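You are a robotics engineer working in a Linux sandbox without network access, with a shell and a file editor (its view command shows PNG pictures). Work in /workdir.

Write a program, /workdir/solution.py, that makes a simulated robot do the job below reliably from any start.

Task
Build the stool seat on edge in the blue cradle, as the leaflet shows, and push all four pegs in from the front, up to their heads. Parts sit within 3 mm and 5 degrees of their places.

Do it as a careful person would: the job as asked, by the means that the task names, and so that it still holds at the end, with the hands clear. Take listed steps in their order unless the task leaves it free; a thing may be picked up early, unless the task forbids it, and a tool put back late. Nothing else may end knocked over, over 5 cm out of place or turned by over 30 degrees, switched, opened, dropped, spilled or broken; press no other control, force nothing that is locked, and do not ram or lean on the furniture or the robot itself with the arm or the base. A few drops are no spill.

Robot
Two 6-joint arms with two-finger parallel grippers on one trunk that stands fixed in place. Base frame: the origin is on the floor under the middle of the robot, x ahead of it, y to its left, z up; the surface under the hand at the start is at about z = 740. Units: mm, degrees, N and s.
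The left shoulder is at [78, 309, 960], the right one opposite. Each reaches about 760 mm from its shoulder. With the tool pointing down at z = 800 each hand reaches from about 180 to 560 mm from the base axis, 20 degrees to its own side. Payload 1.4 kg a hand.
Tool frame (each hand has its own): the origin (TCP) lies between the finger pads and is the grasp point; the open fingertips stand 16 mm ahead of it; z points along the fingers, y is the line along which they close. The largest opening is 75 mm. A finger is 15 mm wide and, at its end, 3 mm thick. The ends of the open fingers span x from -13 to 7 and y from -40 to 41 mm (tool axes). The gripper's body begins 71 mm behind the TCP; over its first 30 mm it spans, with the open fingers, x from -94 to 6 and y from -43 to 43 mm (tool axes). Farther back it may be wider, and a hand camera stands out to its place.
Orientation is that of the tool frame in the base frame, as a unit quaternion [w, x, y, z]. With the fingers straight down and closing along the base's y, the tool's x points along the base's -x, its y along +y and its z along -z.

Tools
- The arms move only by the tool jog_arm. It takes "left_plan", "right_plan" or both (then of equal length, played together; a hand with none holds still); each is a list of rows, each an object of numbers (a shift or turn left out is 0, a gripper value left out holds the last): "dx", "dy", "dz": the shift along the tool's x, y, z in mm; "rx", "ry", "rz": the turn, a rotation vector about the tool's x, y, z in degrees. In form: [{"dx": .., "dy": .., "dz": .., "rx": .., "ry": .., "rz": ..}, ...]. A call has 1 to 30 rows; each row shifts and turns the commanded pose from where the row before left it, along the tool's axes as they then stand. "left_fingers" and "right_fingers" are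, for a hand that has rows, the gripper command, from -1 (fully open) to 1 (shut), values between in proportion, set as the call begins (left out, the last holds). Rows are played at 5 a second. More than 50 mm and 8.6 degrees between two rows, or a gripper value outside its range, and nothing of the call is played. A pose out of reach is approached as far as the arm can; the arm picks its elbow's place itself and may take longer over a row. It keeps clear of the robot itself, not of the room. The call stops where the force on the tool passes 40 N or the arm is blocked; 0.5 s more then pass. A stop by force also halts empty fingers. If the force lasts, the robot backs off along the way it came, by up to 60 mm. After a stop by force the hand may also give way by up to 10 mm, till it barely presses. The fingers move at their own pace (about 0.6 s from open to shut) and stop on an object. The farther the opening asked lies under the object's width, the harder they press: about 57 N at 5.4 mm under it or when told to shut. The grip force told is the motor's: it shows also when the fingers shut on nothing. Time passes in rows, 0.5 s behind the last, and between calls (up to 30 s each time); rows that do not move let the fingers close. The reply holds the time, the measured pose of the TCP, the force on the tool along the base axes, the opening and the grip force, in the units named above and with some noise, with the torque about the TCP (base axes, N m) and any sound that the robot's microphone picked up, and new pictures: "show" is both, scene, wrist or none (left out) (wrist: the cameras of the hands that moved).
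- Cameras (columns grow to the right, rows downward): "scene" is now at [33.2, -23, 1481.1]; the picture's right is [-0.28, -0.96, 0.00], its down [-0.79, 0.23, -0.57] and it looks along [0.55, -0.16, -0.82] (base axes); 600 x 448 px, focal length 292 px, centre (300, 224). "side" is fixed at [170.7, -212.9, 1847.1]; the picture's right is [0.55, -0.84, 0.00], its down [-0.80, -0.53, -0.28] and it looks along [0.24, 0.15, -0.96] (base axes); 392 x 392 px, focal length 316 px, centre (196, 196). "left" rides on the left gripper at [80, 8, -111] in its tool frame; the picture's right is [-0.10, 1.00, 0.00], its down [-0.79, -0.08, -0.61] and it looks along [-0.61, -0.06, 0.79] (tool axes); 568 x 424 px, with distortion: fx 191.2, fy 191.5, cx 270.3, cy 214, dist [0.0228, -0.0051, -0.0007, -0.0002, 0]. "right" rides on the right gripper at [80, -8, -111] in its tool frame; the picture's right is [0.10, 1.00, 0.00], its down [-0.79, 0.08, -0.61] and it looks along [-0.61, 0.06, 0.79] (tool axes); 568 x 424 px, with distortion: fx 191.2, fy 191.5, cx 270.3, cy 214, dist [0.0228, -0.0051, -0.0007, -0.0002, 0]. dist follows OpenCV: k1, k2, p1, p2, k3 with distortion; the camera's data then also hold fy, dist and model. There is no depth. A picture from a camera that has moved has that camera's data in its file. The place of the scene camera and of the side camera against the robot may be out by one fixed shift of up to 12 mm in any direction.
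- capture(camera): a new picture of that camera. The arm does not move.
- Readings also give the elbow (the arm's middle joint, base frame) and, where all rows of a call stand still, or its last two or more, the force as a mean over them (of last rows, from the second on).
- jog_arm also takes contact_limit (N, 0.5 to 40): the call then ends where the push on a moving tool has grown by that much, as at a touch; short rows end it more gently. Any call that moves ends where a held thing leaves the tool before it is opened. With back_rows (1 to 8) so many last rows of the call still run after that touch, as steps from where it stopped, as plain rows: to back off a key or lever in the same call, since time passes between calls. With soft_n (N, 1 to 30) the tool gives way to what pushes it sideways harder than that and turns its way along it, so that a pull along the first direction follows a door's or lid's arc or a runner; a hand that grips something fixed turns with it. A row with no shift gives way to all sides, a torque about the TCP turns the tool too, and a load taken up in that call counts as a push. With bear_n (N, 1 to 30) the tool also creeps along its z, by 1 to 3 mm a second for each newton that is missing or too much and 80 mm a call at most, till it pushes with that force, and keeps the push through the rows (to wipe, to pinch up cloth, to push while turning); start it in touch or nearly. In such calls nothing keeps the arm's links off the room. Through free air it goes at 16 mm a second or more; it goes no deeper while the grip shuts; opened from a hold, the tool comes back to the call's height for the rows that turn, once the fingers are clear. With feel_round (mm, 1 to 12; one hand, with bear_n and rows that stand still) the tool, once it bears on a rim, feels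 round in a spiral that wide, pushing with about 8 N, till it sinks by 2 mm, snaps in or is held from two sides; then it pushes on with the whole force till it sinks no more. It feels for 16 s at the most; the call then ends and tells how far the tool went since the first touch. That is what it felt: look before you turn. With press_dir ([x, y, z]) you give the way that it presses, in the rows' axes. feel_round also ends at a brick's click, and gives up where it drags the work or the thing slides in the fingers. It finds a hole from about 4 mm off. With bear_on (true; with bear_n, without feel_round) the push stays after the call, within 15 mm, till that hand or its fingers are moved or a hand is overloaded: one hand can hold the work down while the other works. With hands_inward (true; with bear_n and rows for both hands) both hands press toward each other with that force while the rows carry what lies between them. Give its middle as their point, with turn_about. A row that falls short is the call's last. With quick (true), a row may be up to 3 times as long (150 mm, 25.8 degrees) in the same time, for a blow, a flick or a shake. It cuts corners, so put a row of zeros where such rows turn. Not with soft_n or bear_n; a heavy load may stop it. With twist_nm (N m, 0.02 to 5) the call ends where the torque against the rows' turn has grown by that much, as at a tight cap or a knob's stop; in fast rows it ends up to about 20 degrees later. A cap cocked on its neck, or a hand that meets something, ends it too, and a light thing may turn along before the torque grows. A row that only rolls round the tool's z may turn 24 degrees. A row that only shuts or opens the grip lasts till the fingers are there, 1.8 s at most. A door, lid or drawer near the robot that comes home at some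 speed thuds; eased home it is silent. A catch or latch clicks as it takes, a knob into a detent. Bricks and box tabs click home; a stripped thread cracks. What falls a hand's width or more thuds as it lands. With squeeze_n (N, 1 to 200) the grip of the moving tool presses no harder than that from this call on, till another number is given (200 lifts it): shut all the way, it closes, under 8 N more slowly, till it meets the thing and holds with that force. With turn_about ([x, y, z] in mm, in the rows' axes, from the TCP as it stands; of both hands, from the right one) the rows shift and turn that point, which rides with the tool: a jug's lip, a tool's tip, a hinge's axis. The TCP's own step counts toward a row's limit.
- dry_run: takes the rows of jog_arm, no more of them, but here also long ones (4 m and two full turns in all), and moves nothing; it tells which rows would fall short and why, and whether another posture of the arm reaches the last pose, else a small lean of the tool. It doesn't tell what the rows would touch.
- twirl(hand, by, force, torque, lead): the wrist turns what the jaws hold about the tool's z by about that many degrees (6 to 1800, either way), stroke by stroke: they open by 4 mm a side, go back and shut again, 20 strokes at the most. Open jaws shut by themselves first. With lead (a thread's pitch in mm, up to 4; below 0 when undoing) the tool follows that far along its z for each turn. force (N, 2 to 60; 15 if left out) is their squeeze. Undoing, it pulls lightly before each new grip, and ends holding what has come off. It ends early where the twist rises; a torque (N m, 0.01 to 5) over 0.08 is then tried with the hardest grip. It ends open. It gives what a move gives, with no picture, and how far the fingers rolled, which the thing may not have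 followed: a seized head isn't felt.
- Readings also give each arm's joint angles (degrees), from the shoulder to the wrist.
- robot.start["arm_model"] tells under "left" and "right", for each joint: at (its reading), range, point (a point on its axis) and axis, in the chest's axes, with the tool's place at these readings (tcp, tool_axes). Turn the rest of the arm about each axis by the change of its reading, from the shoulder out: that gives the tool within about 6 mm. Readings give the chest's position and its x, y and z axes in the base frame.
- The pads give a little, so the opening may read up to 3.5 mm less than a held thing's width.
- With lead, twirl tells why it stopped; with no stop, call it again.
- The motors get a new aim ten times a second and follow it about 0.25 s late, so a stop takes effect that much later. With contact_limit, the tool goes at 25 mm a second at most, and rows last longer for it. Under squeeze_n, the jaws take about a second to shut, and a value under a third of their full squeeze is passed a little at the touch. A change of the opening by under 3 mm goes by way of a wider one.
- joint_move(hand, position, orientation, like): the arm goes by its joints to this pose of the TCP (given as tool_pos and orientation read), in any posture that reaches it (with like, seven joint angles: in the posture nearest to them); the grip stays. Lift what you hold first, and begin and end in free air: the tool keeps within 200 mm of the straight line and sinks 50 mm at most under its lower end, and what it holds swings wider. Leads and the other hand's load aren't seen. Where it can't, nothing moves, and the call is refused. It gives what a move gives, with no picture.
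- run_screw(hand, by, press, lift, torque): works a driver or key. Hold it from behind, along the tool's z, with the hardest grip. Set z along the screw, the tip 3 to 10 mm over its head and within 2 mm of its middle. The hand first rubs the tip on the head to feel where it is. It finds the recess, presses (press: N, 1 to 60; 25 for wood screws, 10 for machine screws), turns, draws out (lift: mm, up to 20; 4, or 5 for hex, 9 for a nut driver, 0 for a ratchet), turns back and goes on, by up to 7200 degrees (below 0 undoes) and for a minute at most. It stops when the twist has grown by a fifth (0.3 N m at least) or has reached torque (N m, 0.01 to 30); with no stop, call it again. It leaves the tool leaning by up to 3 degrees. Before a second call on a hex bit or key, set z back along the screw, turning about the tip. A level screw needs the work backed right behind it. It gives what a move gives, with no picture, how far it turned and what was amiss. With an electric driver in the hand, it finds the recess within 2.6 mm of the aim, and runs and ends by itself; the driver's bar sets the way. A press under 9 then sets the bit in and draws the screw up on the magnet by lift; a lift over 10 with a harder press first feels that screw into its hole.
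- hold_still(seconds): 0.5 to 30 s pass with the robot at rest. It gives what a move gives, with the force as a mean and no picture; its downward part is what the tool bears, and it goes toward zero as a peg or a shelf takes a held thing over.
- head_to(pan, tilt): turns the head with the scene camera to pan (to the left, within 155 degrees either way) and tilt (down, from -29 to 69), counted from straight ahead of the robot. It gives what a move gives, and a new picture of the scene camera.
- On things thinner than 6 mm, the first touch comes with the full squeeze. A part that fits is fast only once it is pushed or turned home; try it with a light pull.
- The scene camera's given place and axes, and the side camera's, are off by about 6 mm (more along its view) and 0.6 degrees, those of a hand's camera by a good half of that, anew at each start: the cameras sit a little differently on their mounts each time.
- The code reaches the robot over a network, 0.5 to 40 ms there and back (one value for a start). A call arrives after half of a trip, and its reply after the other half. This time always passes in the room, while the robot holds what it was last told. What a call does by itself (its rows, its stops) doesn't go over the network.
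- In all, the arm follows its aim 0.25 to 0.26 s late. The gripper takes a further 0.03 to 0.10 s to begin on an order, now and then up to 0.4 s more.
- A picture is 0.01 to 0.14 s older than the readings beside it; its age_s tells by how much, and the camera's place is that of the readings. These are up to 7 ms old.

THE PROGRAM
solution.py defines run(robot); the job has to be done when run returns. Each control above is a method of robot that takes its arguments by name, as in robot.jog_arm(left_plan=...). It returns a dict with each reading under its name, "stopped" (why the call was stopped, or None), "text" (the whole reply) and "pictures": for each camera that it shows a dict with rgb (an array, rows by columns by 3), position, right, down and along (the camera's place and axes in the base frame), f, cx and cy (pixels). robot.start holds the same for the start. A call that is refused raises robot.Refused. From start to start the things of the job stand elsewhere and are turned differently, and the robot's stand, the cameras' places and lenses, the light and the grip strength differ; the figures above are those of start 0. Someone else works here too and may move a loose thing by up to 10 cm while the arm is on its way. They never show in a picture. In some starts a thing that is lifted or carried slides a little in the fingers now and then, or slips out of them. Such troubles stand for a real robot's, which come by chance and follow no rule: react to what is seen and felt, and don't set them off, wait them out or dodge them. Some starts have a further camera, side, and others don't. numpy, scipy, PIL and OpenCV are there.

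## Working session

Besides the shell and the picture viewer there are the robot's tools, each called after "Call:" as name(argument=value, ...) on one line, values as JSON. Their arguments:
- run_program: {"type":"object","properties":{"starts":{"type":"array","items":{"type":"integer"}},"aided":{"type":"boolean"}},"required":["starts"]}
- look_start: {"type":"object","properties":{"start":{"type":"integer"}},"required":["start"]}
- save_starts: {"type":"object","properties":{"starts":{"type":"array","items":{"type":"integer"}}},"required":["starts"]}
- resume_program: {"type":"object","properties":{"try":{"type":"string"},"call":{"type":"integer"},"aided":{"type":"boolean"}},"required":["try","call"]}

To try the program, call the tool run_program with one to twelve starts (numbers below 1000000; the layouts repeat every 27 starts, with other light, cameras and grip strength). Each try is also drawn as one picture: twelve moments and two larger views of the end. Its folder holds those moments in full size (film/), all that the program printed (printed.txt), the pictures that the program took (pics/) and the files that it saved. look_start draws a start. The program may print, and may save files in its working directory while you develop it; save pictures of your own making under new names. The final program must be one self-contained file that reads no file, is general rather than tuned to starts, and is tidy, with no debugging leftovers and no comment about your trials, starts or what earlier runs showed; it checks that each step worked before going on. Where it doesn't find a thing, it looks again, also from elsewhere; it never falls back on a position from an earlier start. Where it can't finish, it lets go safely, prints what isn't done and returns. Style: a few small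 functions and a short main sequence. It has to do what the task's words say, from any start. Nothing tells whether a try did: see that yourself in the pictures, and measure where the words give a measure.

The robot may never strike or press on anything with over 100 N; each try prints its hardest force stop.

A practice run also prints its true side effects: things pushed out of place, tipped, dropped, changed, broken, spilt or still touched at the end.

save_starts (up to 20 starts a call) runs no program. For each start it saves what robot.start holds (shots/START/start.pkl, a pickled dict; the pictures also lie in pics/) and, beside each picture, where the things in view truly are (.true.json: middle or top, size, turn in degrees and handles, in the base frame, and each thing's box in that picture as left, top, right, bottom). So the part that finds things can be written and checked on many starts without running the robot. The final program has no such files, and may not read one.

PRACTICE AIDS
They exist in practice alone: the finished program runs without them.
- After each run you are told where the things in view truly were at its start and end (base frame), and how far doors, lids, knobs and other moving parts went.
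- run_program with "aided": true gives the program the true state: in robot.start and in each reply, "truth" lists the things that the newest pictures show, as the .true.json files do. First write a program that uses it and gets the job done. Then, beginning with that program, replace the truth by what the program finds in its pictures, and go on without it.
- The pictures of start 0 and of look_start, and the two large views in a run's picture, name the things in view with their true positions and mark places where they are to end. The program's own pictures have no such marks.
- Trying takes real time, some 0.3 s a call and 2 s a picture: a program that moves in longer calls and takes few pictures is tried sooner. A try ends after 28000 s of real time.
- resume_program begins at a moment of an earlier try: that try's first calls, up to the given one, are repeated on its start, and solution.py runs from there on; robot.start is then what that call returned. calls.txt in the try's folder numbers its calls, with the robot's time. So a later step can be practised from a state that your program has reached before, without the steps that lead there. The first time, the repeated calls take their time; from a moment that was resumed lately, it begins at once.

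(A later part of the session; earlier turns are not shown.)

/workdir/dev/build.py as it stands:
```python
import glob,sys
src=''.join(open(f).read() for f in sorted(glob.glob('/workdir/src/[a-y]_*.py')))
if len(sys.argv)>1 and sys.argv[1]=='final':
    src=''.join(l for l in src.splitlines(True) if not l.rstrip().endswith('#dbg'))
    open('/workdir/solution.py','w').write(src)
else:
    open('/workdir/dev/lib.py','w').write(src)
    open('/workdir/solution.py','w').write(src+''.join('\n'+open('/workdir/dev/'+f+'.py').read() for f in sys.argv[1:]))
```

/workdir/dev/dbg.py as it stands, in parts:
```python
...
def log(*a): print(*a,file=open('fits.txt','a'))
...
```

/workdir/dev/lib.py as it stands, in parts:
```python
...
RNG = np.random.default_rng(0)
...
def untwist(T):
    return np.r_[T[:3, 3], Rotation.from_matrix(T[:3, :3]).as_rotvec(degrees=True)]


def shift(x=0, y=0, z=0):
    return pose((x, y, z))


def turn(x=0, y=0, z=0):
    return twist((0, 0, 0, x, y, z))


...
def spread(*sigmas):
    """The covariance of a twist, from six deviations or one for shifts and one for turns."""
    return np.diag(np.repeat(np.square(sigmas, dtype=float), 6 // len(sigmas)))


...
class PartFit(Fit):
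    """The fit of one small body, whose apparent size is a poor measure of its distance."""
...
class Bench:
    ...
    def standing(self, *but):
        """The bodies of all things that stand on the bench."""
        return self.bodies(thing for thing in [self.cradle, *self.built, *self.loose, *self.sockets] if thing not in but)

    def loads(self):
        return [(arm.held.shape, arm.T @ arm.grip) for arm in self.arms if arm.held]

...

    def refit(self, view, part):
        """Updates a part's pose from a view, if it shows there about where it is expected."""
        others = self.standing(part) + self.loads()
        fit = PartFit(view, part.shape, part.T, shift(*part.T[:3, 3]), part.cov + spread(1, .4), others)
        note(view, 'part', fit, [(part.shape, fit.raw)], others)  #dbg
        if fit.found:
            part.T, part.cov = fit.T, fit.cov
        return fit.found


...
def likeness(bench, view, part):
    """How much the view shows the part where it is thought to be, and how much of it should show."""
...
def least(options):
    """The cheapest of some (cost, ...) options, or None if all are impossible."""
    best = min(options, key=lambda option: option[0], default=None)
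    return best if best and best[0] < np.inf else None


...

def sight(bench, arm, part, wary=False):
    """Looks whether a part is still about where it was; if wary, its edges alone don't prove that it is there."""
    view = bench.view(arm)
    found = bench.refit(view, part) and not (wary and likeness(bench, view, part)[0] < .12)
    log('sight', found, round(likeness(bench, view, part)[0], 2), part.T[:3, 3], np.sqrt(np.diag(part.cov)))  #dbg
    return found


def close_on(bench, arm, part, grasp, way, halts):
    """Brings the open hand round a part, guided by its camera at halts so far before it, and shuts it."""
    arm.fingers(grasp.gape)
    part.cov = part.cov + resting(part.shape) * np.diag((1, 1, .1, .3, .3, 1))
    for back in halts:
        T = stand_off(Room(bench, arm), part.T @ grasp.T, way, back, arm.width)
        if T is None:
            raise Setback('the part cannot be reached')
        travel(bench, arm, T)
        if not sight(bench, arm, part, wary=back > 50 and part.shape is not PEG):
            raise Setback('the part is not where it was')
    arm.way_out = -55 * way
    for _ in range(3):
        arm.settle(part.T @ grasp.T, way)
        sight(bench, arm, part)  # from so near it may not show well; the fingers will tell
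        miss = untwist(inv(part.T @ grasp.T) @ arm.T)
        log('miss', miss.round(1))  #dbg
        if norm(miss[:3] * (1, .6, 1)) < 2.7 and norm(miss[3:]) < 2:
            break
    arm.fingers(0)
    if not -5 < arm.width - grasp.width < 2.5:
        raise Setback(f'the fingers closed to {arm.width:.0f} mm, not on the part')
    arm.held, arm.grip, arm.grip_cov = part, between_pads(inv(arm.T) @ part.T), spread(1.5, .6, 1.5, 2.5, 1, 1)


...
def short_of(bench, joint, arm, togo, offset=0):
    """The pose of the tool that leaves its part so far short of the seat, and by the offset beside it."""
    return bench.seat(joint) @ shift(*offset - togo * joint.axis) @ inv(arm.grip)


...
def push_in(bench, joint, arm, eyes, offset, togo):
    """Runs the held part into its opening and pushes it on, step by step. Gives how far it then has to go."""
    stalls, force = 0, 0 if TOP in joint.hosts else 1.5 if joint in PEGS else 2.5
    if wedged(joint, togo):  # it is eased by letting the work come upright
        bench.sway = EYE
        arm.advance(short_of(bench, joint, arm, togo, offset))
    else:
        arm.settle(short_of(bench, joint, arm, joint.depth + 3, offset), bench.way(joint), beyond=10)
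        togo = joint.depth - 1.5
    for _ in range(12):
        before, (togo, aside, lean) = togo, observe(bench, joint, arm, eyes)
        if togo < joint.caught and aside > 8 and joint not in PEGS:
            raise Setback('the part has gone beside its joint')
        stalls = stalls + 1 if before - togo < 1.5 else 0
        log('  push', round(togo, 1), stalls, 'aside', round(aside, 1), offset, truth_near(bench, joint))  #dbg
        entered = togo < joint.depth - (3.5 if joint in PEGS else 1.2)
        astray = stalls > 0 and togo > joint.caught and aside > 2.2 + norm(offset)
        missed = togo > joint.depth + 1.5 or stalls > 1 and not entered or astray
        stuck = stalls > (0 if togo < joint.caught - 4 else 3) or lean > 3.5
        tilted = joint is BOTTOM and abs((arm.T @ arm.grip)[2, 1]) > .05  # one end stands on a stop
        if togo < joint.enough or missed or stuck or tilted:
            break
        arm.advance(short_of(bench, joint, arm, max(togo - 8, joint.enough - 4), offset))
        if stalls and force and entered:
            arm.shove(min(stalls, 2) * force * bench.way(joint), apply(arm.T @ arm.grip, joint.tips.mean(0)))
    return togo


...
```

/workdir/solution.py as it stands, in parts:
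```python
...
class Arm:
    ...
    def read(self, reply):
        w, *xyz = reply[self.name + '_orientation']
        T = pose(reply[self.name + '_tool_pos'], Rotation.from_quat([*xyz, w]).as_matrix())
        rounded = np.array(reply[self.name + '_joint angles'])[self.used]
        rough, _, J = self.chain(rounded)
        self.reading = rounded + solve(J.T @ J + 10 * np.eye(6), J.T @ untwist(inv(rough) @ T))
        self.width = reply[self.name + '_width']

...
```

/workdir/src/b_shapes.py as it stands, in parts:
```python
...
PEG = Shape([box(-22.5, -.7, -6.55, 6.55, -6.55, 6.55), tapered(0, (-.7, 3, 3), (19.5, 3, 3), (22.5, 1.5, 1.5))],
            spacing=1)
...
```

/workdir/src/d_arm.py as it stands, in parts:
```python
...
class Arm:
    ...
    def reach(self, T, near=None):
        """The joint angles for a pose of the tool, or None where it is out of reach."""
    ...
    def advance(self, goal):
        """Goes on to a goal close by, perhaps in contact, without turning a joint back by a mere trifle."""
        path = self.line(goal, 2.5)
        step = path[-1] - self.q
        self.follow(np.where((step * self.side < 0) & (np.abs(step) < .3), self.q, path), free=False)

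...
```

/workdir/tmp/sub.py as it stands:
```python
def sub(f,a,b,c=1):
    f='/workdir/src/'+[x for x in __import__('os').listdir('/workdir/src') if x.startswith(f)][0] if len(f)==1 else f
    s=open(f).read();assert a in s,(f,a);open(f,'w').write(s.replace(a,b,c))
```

```bash
cd /workdir; export OMP_NUM_THREADS=1 OPENBLAS_NUM_THREADS=1; PYTHONPATH=tmp python3 - <<'E'
from sub import sub
sub('e','''    def refit(self, view, part):
        """Updates a part's pose from a view, if it shows there about where it is expected."""
        others = self.standing(part) + self.loads()
        fit = PartFit(view, part.shape, part.T, shift(*part.T[:3, 3]), part.cov + spread(1, .4), others)
''','''    def refit(self, view, part, tilts=()):
        """Updates a part's pose from a view, if it shows there about as expected, or else clearly at one of the tilts."""
        others = self.standing(part) + self.loads()
        fit = PartFit(view, part.shape, part.T, shift(*part.T[:3, 3]), part.cov + spread(1, .4), others)
        if fit.weight > 15 and fit.quality < .6:
            poses = [shift(z=-abs(tilt) / 6) @ part.T @ turn(y=tilt) for tilt in tilts]
            rivals = [PartFit(view, part.shape, T, shift(*T[:3, 3]), spread(5, 5, 4, 4, 4, 7), others, 400, start)
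                      for T in poses for start in RNG.normal(size=(10, 6))]
            fit = least([(-.68, fit), *((-rival.quality, rival) for rival in rivals if rival.weight > .7 * fit.weight)])[1]
            if fit in rivals: log('TILT', untwist(inv(part.T) @ fit.T).round(1))  #dbg
''')
sub('h','''def sight(bench, arm, part, wary=False):
    """Looks whether a part is still about where it was; if wary, its edges alone don't prove that it is there."""
    view = bench.view(arm)
    found = bench.refit(view, part) and not (wary and likeness(bench, view, part)[0] < .12)
''','''def sight(bench, arm, part, first=False):
    """Looks whether a part is still about where it was.

    At first sight a peg may turn out to lie across a board's edge, and edges alone don't prove that a larger part is there.
    """
    view = bench.view(arm)
    if part.shape is PEG:
        found = bench.refit(view, part, (-18, 0, 18) if first else ())
    else:
        found = bench.refit(view, part) and not (first and likeness(bench, view, part)[0] < .12)
''')
sub('h',"wary=back > 50 and part.shape is not PEG","first=back > 50")
sub('i','''        if togo < joint.enough or missed or stuck or tilted:
            break
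        arm.advance(short_of(bench, joint, arm, max(togo - 8, joint.enough - 4), offset))
''','''        goal = short_of(bench, joint, arm, max(togo - 8, joint.enough - 4), offset)
        stretched = togo < joint.caught and arm.reach(goal, arm.q) is None
        if togo < joint.enough or missed or stuck or tilted or stretched:
            break
        arm.advance(goal)
''')
E
awk 'length>125 && !/#dbg/ {print FILENAME": "FNR": "length}' src/*.py; ls runs/066_start269/*.pkl; grep "^  call 388 " runs/066_start269/fits.txt; cat dev/xr.py
```

```text
runs/066_start269/joints.pkl
runs/066_start269/snap_131.pkl
runs/066_start269/snap_168.pkl
runs/066_start269/snap_200.pkl
runs/066_start269/snap_24.pkl
runs/066_start269/snap_252.pkl
runs/066_start269/snap_284.pkl
runs/066_start269/snap_296.pkl
runs/066_start269/snap_332.pkl
runs/066_start269/snap_344.pkl
runs/066_start269/snap_36.pkl
runs/066_start269/snap_375.pkl
runs/066_start269/snap_388.pkl
runs/066_start269/snap_395.pkl
runs/066_start269/snap_413.pkl
runs/066_start269/snap_430.pkl
runs/066_start269/snap_447.pkl
runs/066_start269/snap_465.pkl
runs/066_start269/snap_483.pkl
runs/066_start269/snap_501.pkl
runs/066_start269/snap_519.pkl
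runs/066_start269/snap_96.pkl
runs/066_start269/views.pkl
  call 388 jog_arm t=965.2  [] w=75.0,0.1 
def run(robot):
    robot=Spy(robot);plan=eval(open('/workdir/tmp/resume').read())
    f=min(plan,key=lambda f:abs(plan[f]-robot.start['t']))
    bench=unsnap('/workdir/runs/'+f,robot);bench.setbacks=0
    build(bench);finish(bench)
```

```bash
cd /workdir; echo "{'066_start269/snap_388.pkl':965.2}" > tmp/resume; python3 dev/build.py dbg xr; python3 -c "import ast;ast.parse(open('solution.py').read())"
```

```text
(no output)
```

Call:
resume_program(try="066_start269", call=388)

```text
start 269: the program ran to its end; ended at 1124 s after 56 calls; force stops 0; side effects: none; picture: runs/067_start269/film.png
truly, at the start (base frame, mm): seat slat middle [396.0, 414.0, 859.0], turned -89.0 degrees; seat slat middle [476.0, 416.0, 859.0], turned -89.0 degrees; seat slat middle [555.0, 418.0, 859.0], turned -89.0 degrees; mortised rail middle [507.0, -200.0, 764.0], turned 0.0 degrees; square peg middle [428.0, 305.0, 756.0], turned -89.0 degrees; square peg middle [457.0, -130.0, 756.0], turned -90.0 degrees; mortised rail middle [560.0, -391.0, 755.0], turned 169.0 degrees; square peg middle [528.0, 307.0, 756.0], turned -89.0 degrees; square peg middle [557.0, -130.0, 756.0], turned -90.0 degrees; parts board middle [476.0, 371.0, 759.0], turned -89.0 degrees; seat cradle middle [507.0, 80.0, 770.0], turned -90.0 degrees; parts board middle [507.0, -195.0, 744.0], turned -90.0 degrees
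truly, at the end (base frame, mm): seat slat middle [508.0, 152.0, 884.0], turned -90.0 degrees; seat slat middle [508.0, 80.0, 884.0], turned -90.0 degrees; seat slat middle [508.0, 8.0, 884.0], turned -90.0 degrees; mortised rail middle [508.0, 80.0, 979.0], turned 90.0 degrees; square peg middle [496.0, 152.0, 789.0], turned -90.0 degrees; square peg middle [496.0, 8.0, 789.0], turned -90.0 degrees; mortised rail middle [508.0, 80.0, 789.0], turned -90.0 degrees; square peg middle [496.0, 152.0, 979.0], turned -90.0 degrees; square peg middle [496.0, 8.0, 979.0], turned -90.0 degrees; parts board middle [475.0, 371.0, 759.0], turned -89.0 degrees
rpbr 3.8; rpbr 0.0; review 0.5 0.6 0.4 0.3; The seat is built and all four pegs are home.
```

```bash
cd /workdir; rm -rf src_v14; cp -r src src_v14; python3 dev/build.py final; cp solution.py tmp/final_v14.py; python3 -m pyflakes solution.py 2>/dev/null; grep -n "dbg\|log(\|note(\|snap(\|open(\|pickle\|truth\|traceback\|print(" solution.py; wc -l solution.py; python3 -c "
import importlib.util,sys
s=importlib.util.spec_from_file_location('s','solution.py');m=importlib.util.module_from_spec(s);s.loader.exec_module(m);print(m.run)
import ast,builtins
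t=ast.parse(open('solution.py').read())
names={n.id for n in ast.walk(t) if isinstance(n,ast.Name) and isinstance(n.ctx,ast.Load)}
stored={n.id for n in ast.walk(t) if isinstance(n,ast.Name) and not isinstance(n.ctx,ast.Load)}|{a.arg for a in ast.walk(t) if isinstance(a,ast.arg)}|{n.name for n in ast.walk(t) if isinstance(n,(ast.FunctionDef,ast.ClassDef,ast.ExceptHandler))}
print('undefined',names-stored-set(dir(m))-set(dir(builtins)))
attrs={n.attr for n in ast.walk(t) if isinstance(n,ast.Attribute)}
print('unused',[k for k in stored if k and k not in names and k not in attrs])
print([a for a in ('raw','score') if a in attrs])
"; rm -rf __pycache__
```

```text
221:        return np.log(cv2.GaussianBlur(self.image, (0, 0), 1) + .002) @ [[1, 0, 0], [-1, 1, 1], [0, -1, 0]]
1704:            print(f"{joint.name if joint else 'last check'}: {why}")
1721:    print(f'Not done: {left}.' if left else 'The seat is built and all four pegs are home.')
1729 solution.py
<function run at 0x7f38710ddee0>
undefined set()
unused ['SAG', '_', 'BACKLASH']
[]
```

Call:
run_program(starts=[274,275,276,277,278,279,280,281,282,283,284,285])

```text
start 274: the program ran to its end; ended at 1067 s after 428 calls; force stops 0; side effects: none; picture: runs/068_start274/film.png
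truly, at the start (base frame, mm): seat slat middle [397.0, 434.0, 859.0], turned -85.0 degrees; seat slat middle [476.0, 441.0, 859.0], turned -85.0 degrees; seat slat middle [556.0, 448.0, 859.0], turned -85.0 degrees; mortised rail middle [524.0, -208.0, 764.0], turned -3.0 degrees; square peg middle [437.0, 327.0, 756.0], turned -85.0 degrees; square peg middle [478.0, -135.0, 756.0], turned -93.0 degrees; mortised rail middle [498.0, -316.0, 762.0], turned -12.0 degrees; square peg middle [536.0, 336.0, 756.0], turned -85.0 degrees; square peg middle [578.0, -141.0, 756.0], turned -93.0 degrees; parts board middle [480.0, 396.0, 759.0], turned -85.0 degrees; parts board middle [524.0, -203.0, 744.0], turned -93.0 degrees
truly, at the end (base frame, mm): seat slat middle [508.0, 152.0, 884.0], turned -90.0 degrees; seat slat middle [508.0, 80.0, 884.0], turned -90.0 degrees; seat slat middle [508.0, 8.0, 884.0], turned -90.0 degrees; mortised rail middle [508.0, 80.0, 789.0], turned 90.0 degrees; square peg middle [496.0, 152.0, 789.0], turned -90.0 degrees; square peg middle [496.0, 8.0, 789.0], turned -90.0 degrees; mortised rail middle [508.0, 80.0, 979.0], turned 90.0 degrees; square peg middle [495.0, 152.0, 979.0], turned -91.0 degrees; square peg middle [496.0, 8.0, 979.0], turned -90.0 degrees; parts board middle [480.0, 396.0, 759.0], turned -85.0 degrees
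right peg of the top rail: the part is not where it was
The seat is built and all four pegs are home.

start 275: the program ran to its end; ended at 1107 s after 412 calls; force stops 0; side effects: none; picture: runs/068_start275/film.png
truly, at the start (base frame, mm): seat slat middle [424.0, 204.0, 859.0], turned -94.0 degrees; seat slat middle [504.0, 197.0, 859.0], turned -94.0 degrees; seat slat middle [583.0, 191.0, 859.0], turned -94.0 degrees; mortised rail middle [489.0, -429.0, 764.0], turned -10.0 degrees; square peg middle [446.0, 92.0, 756.0], turned -94.0 degrees; square peg middle [453.0, -351.0, 756.0], turned -100.0 degrees; mortised rail middle [524.0, -508.0, 764.0], turned 176.0 degrees; square peg middle [545.0, 84.0, 756.0], turned -94.0 degrees; square peg middle [551.0, -369.0, 756.0], turned -100.0 degrees; parts board middle [490.0, -424.0, 744.0], turned -100.0 degrees; parts board middle [500.0, 153.0, 759.0], turned -94.0 degrees
truly, at the end (base frame, mm): seat slat middle [508.0, -48.0, 884.0], turned -90.0 degrees; seat slat middle [508.0, -120.0, 884.0], turned -90.0 degrees; seat slat middle [508.0, -192.0, 884.0], turned -90.0 degrees; mortised rail middle [508.0, -120.0, 979.0], turned 90.0 degrees; square peg middle [496.0, -48.0, 979.0], turned -91.0 degrees; square peg middle [496.0, -48.0, 789.0], turned -90.0 degrees; mortised rail middle [508.0, -120.0, 789.0], turned -90.0 degrees; square peg middle [496.0, -192.0, 789.0], turned -90.0 degrees; square peg middle [496.0, -192.0, 979.0], turned -90.0 degrees; parts board middle [490.0, -424.0, 744.0], turned -100.0 degrees
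left peg of the bottom rail: the part cannot be reached
The seat is built and all four pegs are home.

start 276: the program ran to its end; ended at 1031 s after 394 calls; force stops 0; side effects: none; picture: runs/068_start276/film.png
truly, at the start (base frame, mm): seat slat middle [408.0, 326.0, 859.0], turned -82.0 degrees; seat slat middle [487.0, 337.0, 859.0], turned -82.0 degrees; seat slat middle [566.0, 348.0, 859.0], turned -82.0 degrees; mortised rail middle [508.0, -307.0, 764.0], turned 10.0 degrees; square peg middle [453.0, 221.0, 756.0], turned -82.0 degrees; square peg middle [447.0, -246.0, 756.0], turned -80.0 degrees; mortised rail middle [463.0, -438.0, 762.0], turned -25.0 degrees; square peg middle [552.0, 235.0, 756.0], turned -82.0 degrees; square peg middle [546.0, -230.0, 756.0], turned -80.0 degrees; parts board middle [507.0, -302.0, 744.0], turned -80.0 degrees; parts board middle [493.0, 293.0, 759.0], turned -82.0 degrees
truly, at the end (base frame, mm): seat slat middle [508.0, 52.0, 884.0], turned -90.0 degrees; seat slat middle [508.0, -20.0, 884.0], turned -90.0 degrees; seat slat middle [508.0, -92.0, 884.0], turned -90.0 degrees; mortised rail middle [508.0, -20.0, 979.0], turned 90.0 degrees; square peg middle [496.0, 52.0, 789.0], turned -90.0 degrees; square peg middle [496.0, -93.0, 789.0], turned -90.0 degrees; mortised rail middle [508.0, -21.0, 789.0], turned 90.0 degrees; square peg middle [496.0, 51.0, 979.0], turned -90.0 degrees; square peg middle [496.0, -93.0, 979.0], turned -90.0 degrees; parts board middle [493.0, 293.0, 759.0], turned -82.0 degrees; parts board middle [507.0, -302.0, 744.0], turned -80.0 degrees
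The seat is built and all four pegs are home.

start 277: the program ran to its end; ended at 1048 s after 434 calls; force stops 0; side effects: none; picture: runs/068_start277/film.png
truly, at the start (base frame, mm): seat slat middle [405.0, 293.0, 859.0], turned -89.0 degrees; seat slat middle [485.0, 294.0, 859.0], turned -89.0 degrees; seat slat middle [565.0, 295.0, 859.0], turned -89.0 degrees; mortised rail middle [491.0, -450.0, 755.0], turned 175.0 degrees; square peg middle [437.0, 184.0, 756.0], turned -89.0 degrees; square peg middle [435.0, -219.0, 756.0], turned -89.0 degrees; mortised rail middle [566.0, -349.0, 764.0], turned -168.0 degrees; square peg middle [537.0, 185.0, 756.0], turned -89.0 degrees; square peg middle [535.0, -218.0, 756.0], turned -89.0 degrees; parts board middle [486.0, -284.0, 744.0], turned -89.0 degrees; parts board middle [486.0, 249.0, 759.0], turned -89.0 degrees
truly, at the end (base frame, mm): seat slat middle [508.0, 52.0, 884.0], turned -89.0 degrees; seat slat middle [508.0, -19.0, 884.0], turned -90.0 degrees; seat slat middle [508.0, -92.0, 884.0], turned -90.0 degrees; mortised rail middle [508.0, -19.0, 789.0], turned -90.0 degrees; square peg middle [496.0, 52.0, 789.0], turned -90.0 degrees; square peg middle [496.0, -91.0, 789.0], turned -90.0 degrees; mortised rail middle [508.0, -19.0, 979.0], turned -90.0 degrees; square peg middle [496.0, 52.0, 979.0], turned -90.0 degrees; square peg middle [496.0, -91.0, 979.0], turned -90.0 degrees; parts board middle [486.0, -284.0, 744.0], turned -89.0 degrees; parts board middle [486.0, 249.0, 759.0], turned -89.0 degrees
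The seat is built and all four pegs are home.

start 278: the program ran to its end; ended at 1061 s after 416 calls; force stops 0; side effects: none; picture: runs/068_start278/film.png
truly, at the start (base frame, mm): seat slat middle [452.0, 339.0, 859.0], turned -91.0 degrees; seat slat middle [532.0, 337.0, 859.0], turned -91.0 degrees; seat slat middle [612.0, 335.0, 859.0], turned -91.0 degrees; mortised rail middle [517.0, -303.0, 764.0], turned -3.0 degrees; square peg middle [479.0, 228.0, 756.0], turned -91.0 degrees; square peg middle [472.0, -230.0, 756.0], turned -93.0 degrees; mortised rail middle [470.0, -407.0, 763.0], turned 153.0 degrees; square peg middle [579.0, 226.0, 756.0], turned -91.0 degrees; square peg middle [572.0, -236.0, 756.0], turned -93.0 degrees; seat cradle middle [507.0, -20.0, 770.0], turned -90.0 degrees; parts board middle [518.0, -298.0, 744.0], turned -93.0 degrees; parts board middle [530.0, 292.0, 759.0], turned -91.0 degrees
truly, at the end (base frame, mm): seat slat middle [508.0, 52.0, 884.0], turned -89.0 degrees; seat slat middle [509.0, -20.0, 884.0], turned -90.0 degrees; seat slat middle [509.0, -91.0, 884.0], turned -90.0 degrees; mortised rail middle [509.0, -20.0, 979.0], turned 90.0 degrees; square peg middle [496.0, 52.0, 789.0], turned -89.0 degrees; square peg middle [497.0, -92.0, 979.0], turned -90.0 degrees; mortised rail middle [509.0, -20.0, 789.0], turned -90.0 degrees; square peg middle [497.0, -91.0, 789.0], turned -91.0 degrees; square peg middle [497.0, 52.0, 979.0], turned -90.0 degrees; parts board middle [518.0, -298.0, 744.0], turned -93.0 degrees; parts board middle [530.0, 292.0, 759.0], turned -91.0 degrees
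left peg of the bottom rail: the part is not where it was
The seat is built and all four pegs are home.

start 279: the program ran to its end; ended at 981 s after 393 calls; force stops 0; side effects: none; picture: runs/068_start279/film.png
truly, at the start (base frame, mm): seat slat middle [460.0, 287.0, 859.0], turned -95.0 degrees; seat slat middle [539.0, 280.0, 859.0], turned -95.0 degrees; seat slat middle [619.0, 273.0, 859.0], turned -95.0 degrees; mortised rail middle [507.0, -342.0, 764.0], turned 0.0 degrees; square peg middle [481.0, 174.0, 756.0], turned -95.0 degrees; square peg middle [458.0, -272.0, 756.0], turned -90.0 degrees; mortised rail middle [508.0, -410.0, 764.0], turned 0.0 degrees; square peg middle [580.0, 166.0, 756.0], turned -95.0 degrees; square peg middle [558.0, -272.0, 756.0], turned -90.0 degrees; parts board middle [507.0, -337.0, 744.0], turned -90.0 degrees; parts board middle [536.0, 235.0, 759.0], turned -95.0 degrees
truly, at the end (base frame, mm): seat slat middle [558.0, 2.0, 884.0], turned -90.0 degrees; seat slat middle [558.0, -70.0, 884.0], turned -90.0 degrees; seat slat middle [558.0, -142.0, 884.0], turned -90.0 degrees; mortised rail middle [558.0, -70.0, 789.0], turned 90.0 degrees; square peg middle [546.0, -141.0, 789.0], turned -90.0 degrees; square peg middle [546.0, -141.0, 979.0], turned -91.0 degrees; mortised rail middle [558.0, -70.0, 979.0], turned 90.0 degrees; square peg middle [546.0, 3.0, 789.0], turned -90.0 degrees; square peg middle [546.0, 3.0, 979.0], turned -91.0 degrees; parts board middle [508.0, -337.0, 744.0], turned -90.0 degrees; parts board middle [535.0, 235.0, 759.0], turned -95.0 degrees
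The seat is built and all four pegs are home.

start 280: the program ran to its end; ended at 946 s after 379 calls; force stops 0; side effects: none; picture: runs/068_start280/film.png
truly, at the start (base frame, mm): seat slat middle [437.0, 259.0, 859.0], turned -85.0 degrees; seat slat middle [517.0, 267.0, 859.0], turned -85.0 degrees; seat slat middle [596.0, 274.0, 859.0], turned -85.0 degrees; mortised rail middle [529.0, -359.0, 764.0], turned 7.0 degrees; square peg middle [478.0, 153.0, 756.0], turned -85.0 degrees; square peg middle [471.0, -296.0, 756.0], turned -83.0 degrees; mortised rail middle [524.0, -484.0, 762.0], turned 36.0 degrees; square peg middle [577.0, 162.0, 756.0], turned -85.0 degrees; square peg middle [570.0, -284.0, 756.0], turned -83.0 degrees; parts board middle [528.0, -354.0, 744.0], turned -83.0 degrees; parts board middle [521.0, 222.0, 759.0], turned -85.0 degrees
truly, at the end (base frame, mm): seat slat middle [558.0, 3.0, 884.0], turned -90.0 degrees; seat slat middle [558.0, -69.0, 884.0], turned -90.0 degrees; seat slat middle [558.0, -142.0, 884.0], turned -90.0 degrees; mortised rail middle [558.0, -70.0, 789.0], turned 90.0 degrees; square peg middle [546.0, 3.0, 789.0], turned -90.0 degrees; square peg middle [546.0, -142.0, 789.0], turned -90.0 degrees; mortised rail middle [558.0, -69.0, 979.0], turned 90.0 degrees; square peg middle [546.0, 3.0, 979.0], turned -90.0 degrees; square peg middle [546.0, -141.0, 979.0], turned -90.0 degrees; parts board middle [528.0, -354.0, 744.0], turned -83.0 degrees; parts board middle [520.0, 222.0, 759.0], turned -84.0 degrees
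The seat is built and all four pegs are home.

start 281: the program ran to its end; ended at 1028 s after 418 calls; force stops 0; side effects: none; picture: runs/068_start281/film.png
truly, at the start (base frame, mm): seat slat middle [415.0, 395.0, 859.0], turned -95.0 degrees; seat slat middle [495.0, 387.0, 859.0], turned -95.0 degrees; seat slat middle [574.0, 380.0, 859.0], turned -95.0 degrees; mortised rail middle [445.0, -253.0, 764.0], turned -7.0 degrees; square peg middle [435.0, 282.0, 756.0], turned -95.0 degrees; square peg middle [464.0, -194.0, 756.0], turned -92.0 degrees; mortised rail middle [499.0, -354.0, 764.0], turned -169.0 degrees; square peg middle [535.0, 273.0, 756.0], turned -95.0 degrees; square peg middle [564.0, -197.0, 756.0], turned -92.0 degrees; parts board middle [490.0, 342.0, 759.0], turned -95.0 degrees; seat cradle middle [507.0, 30.0, 770.0], turned -90.0 degrees; parts board middle [512.0, -261.0, 744.0], turned -92.0 degrees
truly, at the end (base frame, mm): seat slat middle [509.0, 101.0, 884.0], turned -90.0 degrees; seat slat middle [509.0, 30.0, 884.0], turned -90.0 degrees; seat slat middle [509.0, -42.0, 884.0], turned -90.0 degrees; mortised rail middle [509.0, 30.0, 789.0], turned 90.0 degrees; square peg middle [497.0, -43.0, 789.0], turned -89.0 degrees; square peg middle [497.0, 102.0, 789.0], turned -90.0 degrees; mortised rail middle [509.0, 29.0, 979.0], turned -90.0 degrees; square peg middle [497.0, 102.0, 979.0], turned -90.0 degrees; square peg middle [497.0, -42.0, 979.0], turned -90.0 degrees; parts board middle [488.0, 342.0, 759.0], turned -95.0 degrees; parts board middle [512.0, -261.0, 744.0], turned -92.0 degrees
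The seat is built and all four pegs are home.

start 282: the program ran to its end; ended at 1081 s after 416 calls; force stops 0; side effects: none; picture: runs/068_start282/film.png
truly, at the start (base frame, mm): seat slat middle [459.0, 341.0, 859.0], turned -98.0 degrees; seat slat middle [539.0, 330.0, 859.0], turned -98.0 degrees; seat slat middle [618.0, 320.0, 859.0], turned -98.0 degrees; mortised rail middle [521.0, -333.0, 764.0], turned -13.0 degrees; square peg middle [475.0, 228.0, 756.0], turned -98.0 degrees; square peg middle [429.0, -218.0, 756.0], turned -92.0 degrees; mortised rail middle [555.0, -498.0, 755.0], turned 9.0 degrees; square peg middle [574.0, 214.0, 756.0], turned -98.0 degrees; square peg middle [529.0, -222.0, 756.0], turned -92.0 degrees; parts board middle [476.0, -285.0, 744.0], turned -92.0 degrees; parts board middle [533.0, 285.0, 759.0], turned -98.0 degrees
truly, at the end (base frame, mm): seat slat middle [508.0, 52.0, 884.0], turned -90.0 degrees; seat slat middle [508.0, -20.0, 884.0], turned -90.0 degrees; seat slat middle [509.0, -92.0, 884.0], turned -90.0 degrees; mortised rail middle [508.0, -20.0, 789.0], turned 90.0 degrees; square peg middle [497.0, -93.0, 789.0], turned -89.0 degrees; square peg middle [497.0, -92.0, 979.0], turned -90.0 degrees; mortised rail middle [508.0, -20.0, 979.0], turned 90.0 degrees; square peg middle [497.0, 52.0, 789.0], turned -90.0 degrees; square peg middle [496.0, 52.0, 979.0], turned -90.0 degrees; parts board middle [476.0, -285.0, 744.0], turned -92.0 degrees; parts board middle [532.0, 286.0, 759.0], turned -98.0 degrees
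right peg of the top rail: the part is not where it was
The seat is built and all four pegs are home.

start 283: the program ran to its end; ended at 993 s after 389 calls; force stops 0; side effects: none; picture: runs/068_start283/film.png
truly, at the start (base frame, mm): seat slat middle [415.0, 301.0, 859.0], turned -79.0 degrees; seat slat middle [494.0, 316.0, 859.0], turned -79.0 degrees; seat slat middle [573.0, 331.0, 859.0], turned -79.0 degrees; mortised rail middle [456.0, -292.0, 764.0], turned -171.0 degrees; square peg middle [466.0, 198.0, 756.0], turned -79.0 degrees; square peg middle [454.0, -231.0, 756.0], turned -86.0 degrees; mortised rail middle [450.0, -407.0, 763.0], turned 156.0 degrees; square peg middle [564.0, 217.0, 756.0], turned -79.0 degrees; square peg middle [553.0, -224.0, 756.0], turned -86.0 degrees; seat cradle middle [507.0, -20.0, 770.0], turned -90.0 degrees; parts board middle [507.0, -292.0, 744.0], turned -86.0 degrees; parts board middle [502.0, 271.0, 759.0], turned -79.0 degrees
truly, at the end (base frame, mm): seat slat middle [508.0, 52.0, 884.0], turned -90.0 degrees; seat slat middle [508.0, -20.0, 884.0], turned -90.0 degrees; seat slat middle [508.0, -92.0, 884.0], turned -90.0 degrees; mortised rail middle [508.0, -20.0, 789.0], turned -90.0 degrees; square peg middle [496.0, 52.0, 979.0], turned -89.0 degrees; square peg middle [496.0, -92.0, 789.0], turned -90.0 degrees; mortised rail middle [508.0, -20.0, 979.0], turned -90.0 degrees; square peg middle [496.0, 52.0, 789.0], turned -90.0 degrees; square peg middle [496.0, -92.0, 979.0], turned -90.0 degrees; parts board middle [507.0, -292.0, 744.0], turned -86.0 degrees; parts board middle [502.0, 271.0, 759.0], turned -79.0 degrees
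The seat is built and all four pegs are home.

start 284: the program ran to its end; ended at 1194 s after 448 calls; force stops 0; side effects: none; picture: runs/068_start284/film.png
truly, at the start (base frame, mm): seat slat middle [420.0, 298.0, 859.0], turned -99.0 degrees; seat slat middle [499.0, 285.0, 859.0], turned -99.0 degrees; seat slat middle [578.0, 273.0, 859.0], turned -99.0 degrees; mortised rail middle [424.0, -463.0, 764.0], turned -13.0 degrees; square peg middle [433.0, 184.0, 756.0], turned -99.0 degrees; square peg middle [448.0, -322.0, 756.0], turned -103.0 degrees; mortised rail middle [424.0, -277.0, 764.0], turned -16.0 degrees; square peg middle [532.0, 169.0, 756.0], turned -99.0 degrees; square peg middle [545.0, -345.0, 756.0], turned -103.0 degrees; parts board middle [481.0, -396.0, 744.0], turned -103.0 degrees; parts board middle [492.0, 241.0, 759.0], turned -99.0 degrees
truly, at the end (base frame, mm): seat slat middle [508.0, 2.0, 884.0], turned -90.0 degrees; seat slat middle [508.0, -70.0, 884.0], turned -90.0 degrees; seat slat middle [508.0, -142.0, 884.0], turned -90.0 degrees; mortised rail middle [508.0, -70.0, 789.0], turned 90.0 degrees; square peg middle [496.0, 2.0, 789.0], turned -90.0 degrees; square peg middle [496.0, -142.0, 789.0], turned -90.0 degrees; mortised rail middle [508.0, -70.0, 979.0], turned 90.0 degrees; square peg middle [496.0, 2.0, 979.0], turned -91.0 degrees; square peg middle [496.0, -141.0, 979.0], turned -90.0 degrees; parts board middle [482.0, -394.0, 744.0], turned -104.0 degrees; parts board middle [492.0, 241.0, 759.0], turned -99.0 degrees
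top rail: the part does not go home
The seat is built and all four pegs are home.

start 285: the program ran to its end; ended at 1101 s after 432 calls; force stops 0; side effects: none; picture: runs/068_start285/film.png
truly, at the start (base frame, mm): seat slat middle [424.0, 406.0, 859.0], turned -90.0 degrees; seat slat middle [504.0, 405.0, 859.0], turned -90.0 degrees; seat slat middle [584.0, 405.0, 859.0], turned -90.0 degrees; mortised rail middle [497.0, -232.0, 764.0], turned -19.0 degrees; square peg middle [454.0, 296.0, 756.0], turned -90.0 degrees; square peg middle [472.0, -150.0, 756.0], turned -109.0 degrees; mortised rail middle [563.0, -388.0, 752.0], turned 2.0 degrees; square peg middle [554.0, 295.0, 756.0], turned -90.0 degrees; square peg middle [567.0, -182.0, 756.0], turned -109.0 degrees; parts board middle [504.0, 360.0, 759.0], turned -90.0 degrees; seat cradle middle [507.0, 80.0, 770.0], turned -90.0 degrees; parts board middle [498.0, -227.0, 744.0], turned -109.0 degrees
truly, at the end (base frame, mm): seat slat middle [508.0, 153.0, 884.0], turned -90.0 degrees; seat slat middle [508.0, 80.0, 884.0], turned -90.0 degrees; seat slat middle [508.0, 8.0, 884.0], turned -90.0 degrees; mortised rail middle [508.0, 80.0, 789.0], turned 90.0 degrees; square peg middle [496.0, 9.0, 789.0], turned -90.0 degrees; square peg middle [496.0, 152.0, 979.0], turned -90.0 degrees; mortised rail middle [508.0, 80.0, 979.0], turned -90.0 degrees; square peg middle [496.0, 153.0, 789.0], turned -90.0 degrees; square peg middle [496.0, 9.0, 979.0], turned -90.0 degrees; parts board middle [503.0, 360.0, 759.0], turned -90.0 degrees; parts board middle [498.0, -227.0, 744.0], turned -109.0 degrees
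right peg of the bottom rail: the part is not where it was
The seat is built and all four pegs are home.
```

View /workdir/runs/068_start284/film.png

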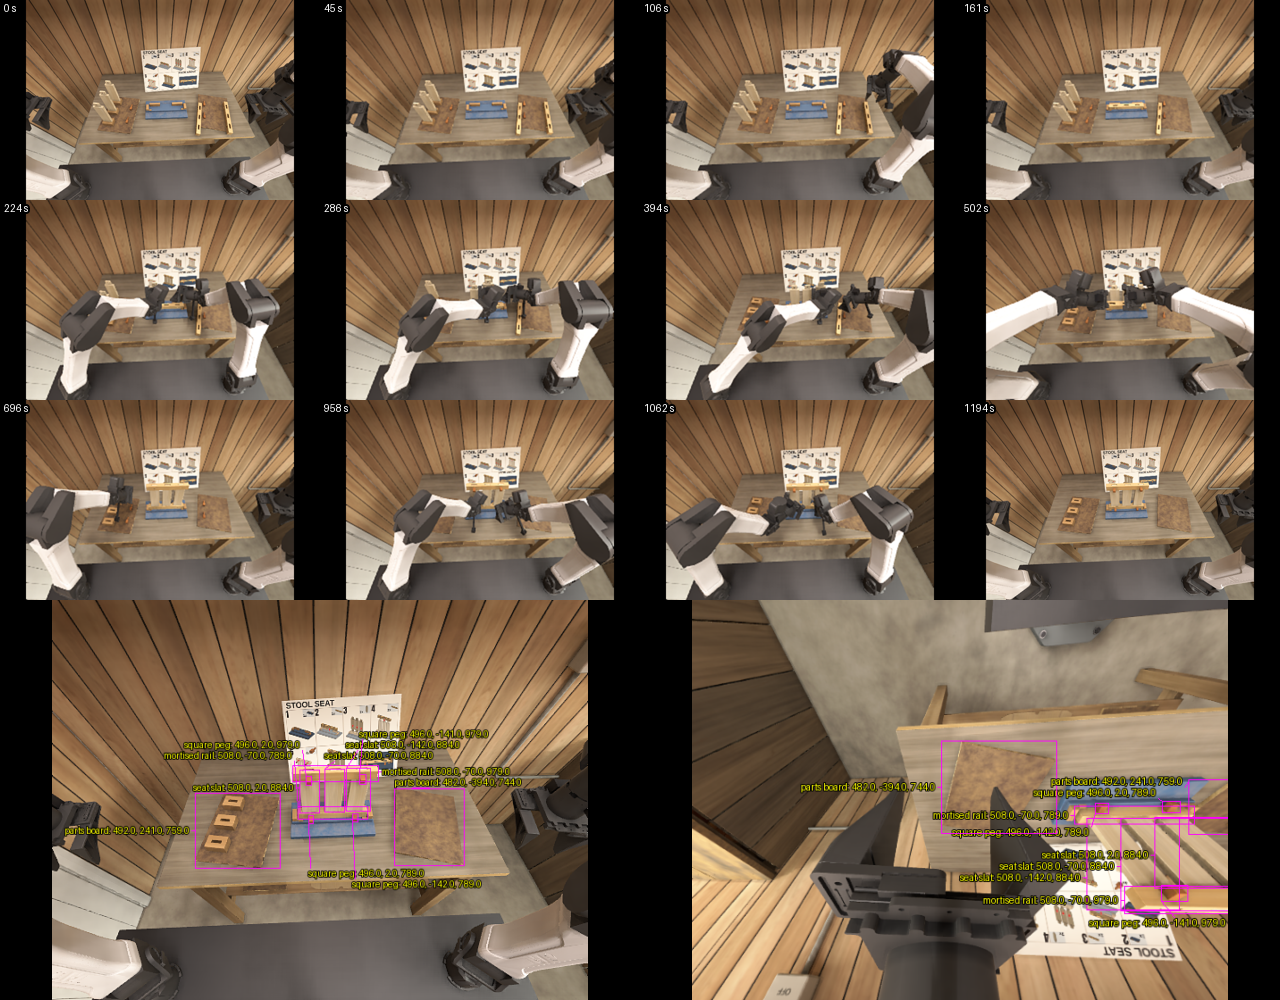

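```bash
cd /workdir; ls runs/068_start284 runs/068_start284/film; cmp solution.py tmp/final_v14.py && echo same; for d in runs/068_*; do echo $d $(grep -ci "thud\|crack\|left the tool\|slip" $d/calls.txt); done; head -5 runs/068_start284/calls.txt | cut -c1-300; df -h /workdir | tail -1
```

```text
runs/068_start284:
calls.txt
film
film.png
pics
printed.txt
solution.py

runs/068_start284/film:
00_0s.png
01_45s.png
02_106s.png
03_161s.png
04_224s.png
05_286s.png
06_394s.png
07_502s.png
08_696s.png
09_958s.png
10_1062s.png
11_1194s.png
same
runs/068_start274 0
runs/068_start275 0
runs/068_start276 0
runs/068_start277 0
runs/068_start278 0
runs/068_start279 0
runs/068_start280 0
runs/068_start281 0
runs/068_start282 0
runs/068_start283 0
runs/068_start284 0
runs/068_start285 0
1 1.2 s head_to
2 15.3 s jog_arm
3 16.0 s jog_arm
4 26.2 s jog_arm
5 26.9 s jog_arm
/dev/vda        252G   21G   61G  26% /
```

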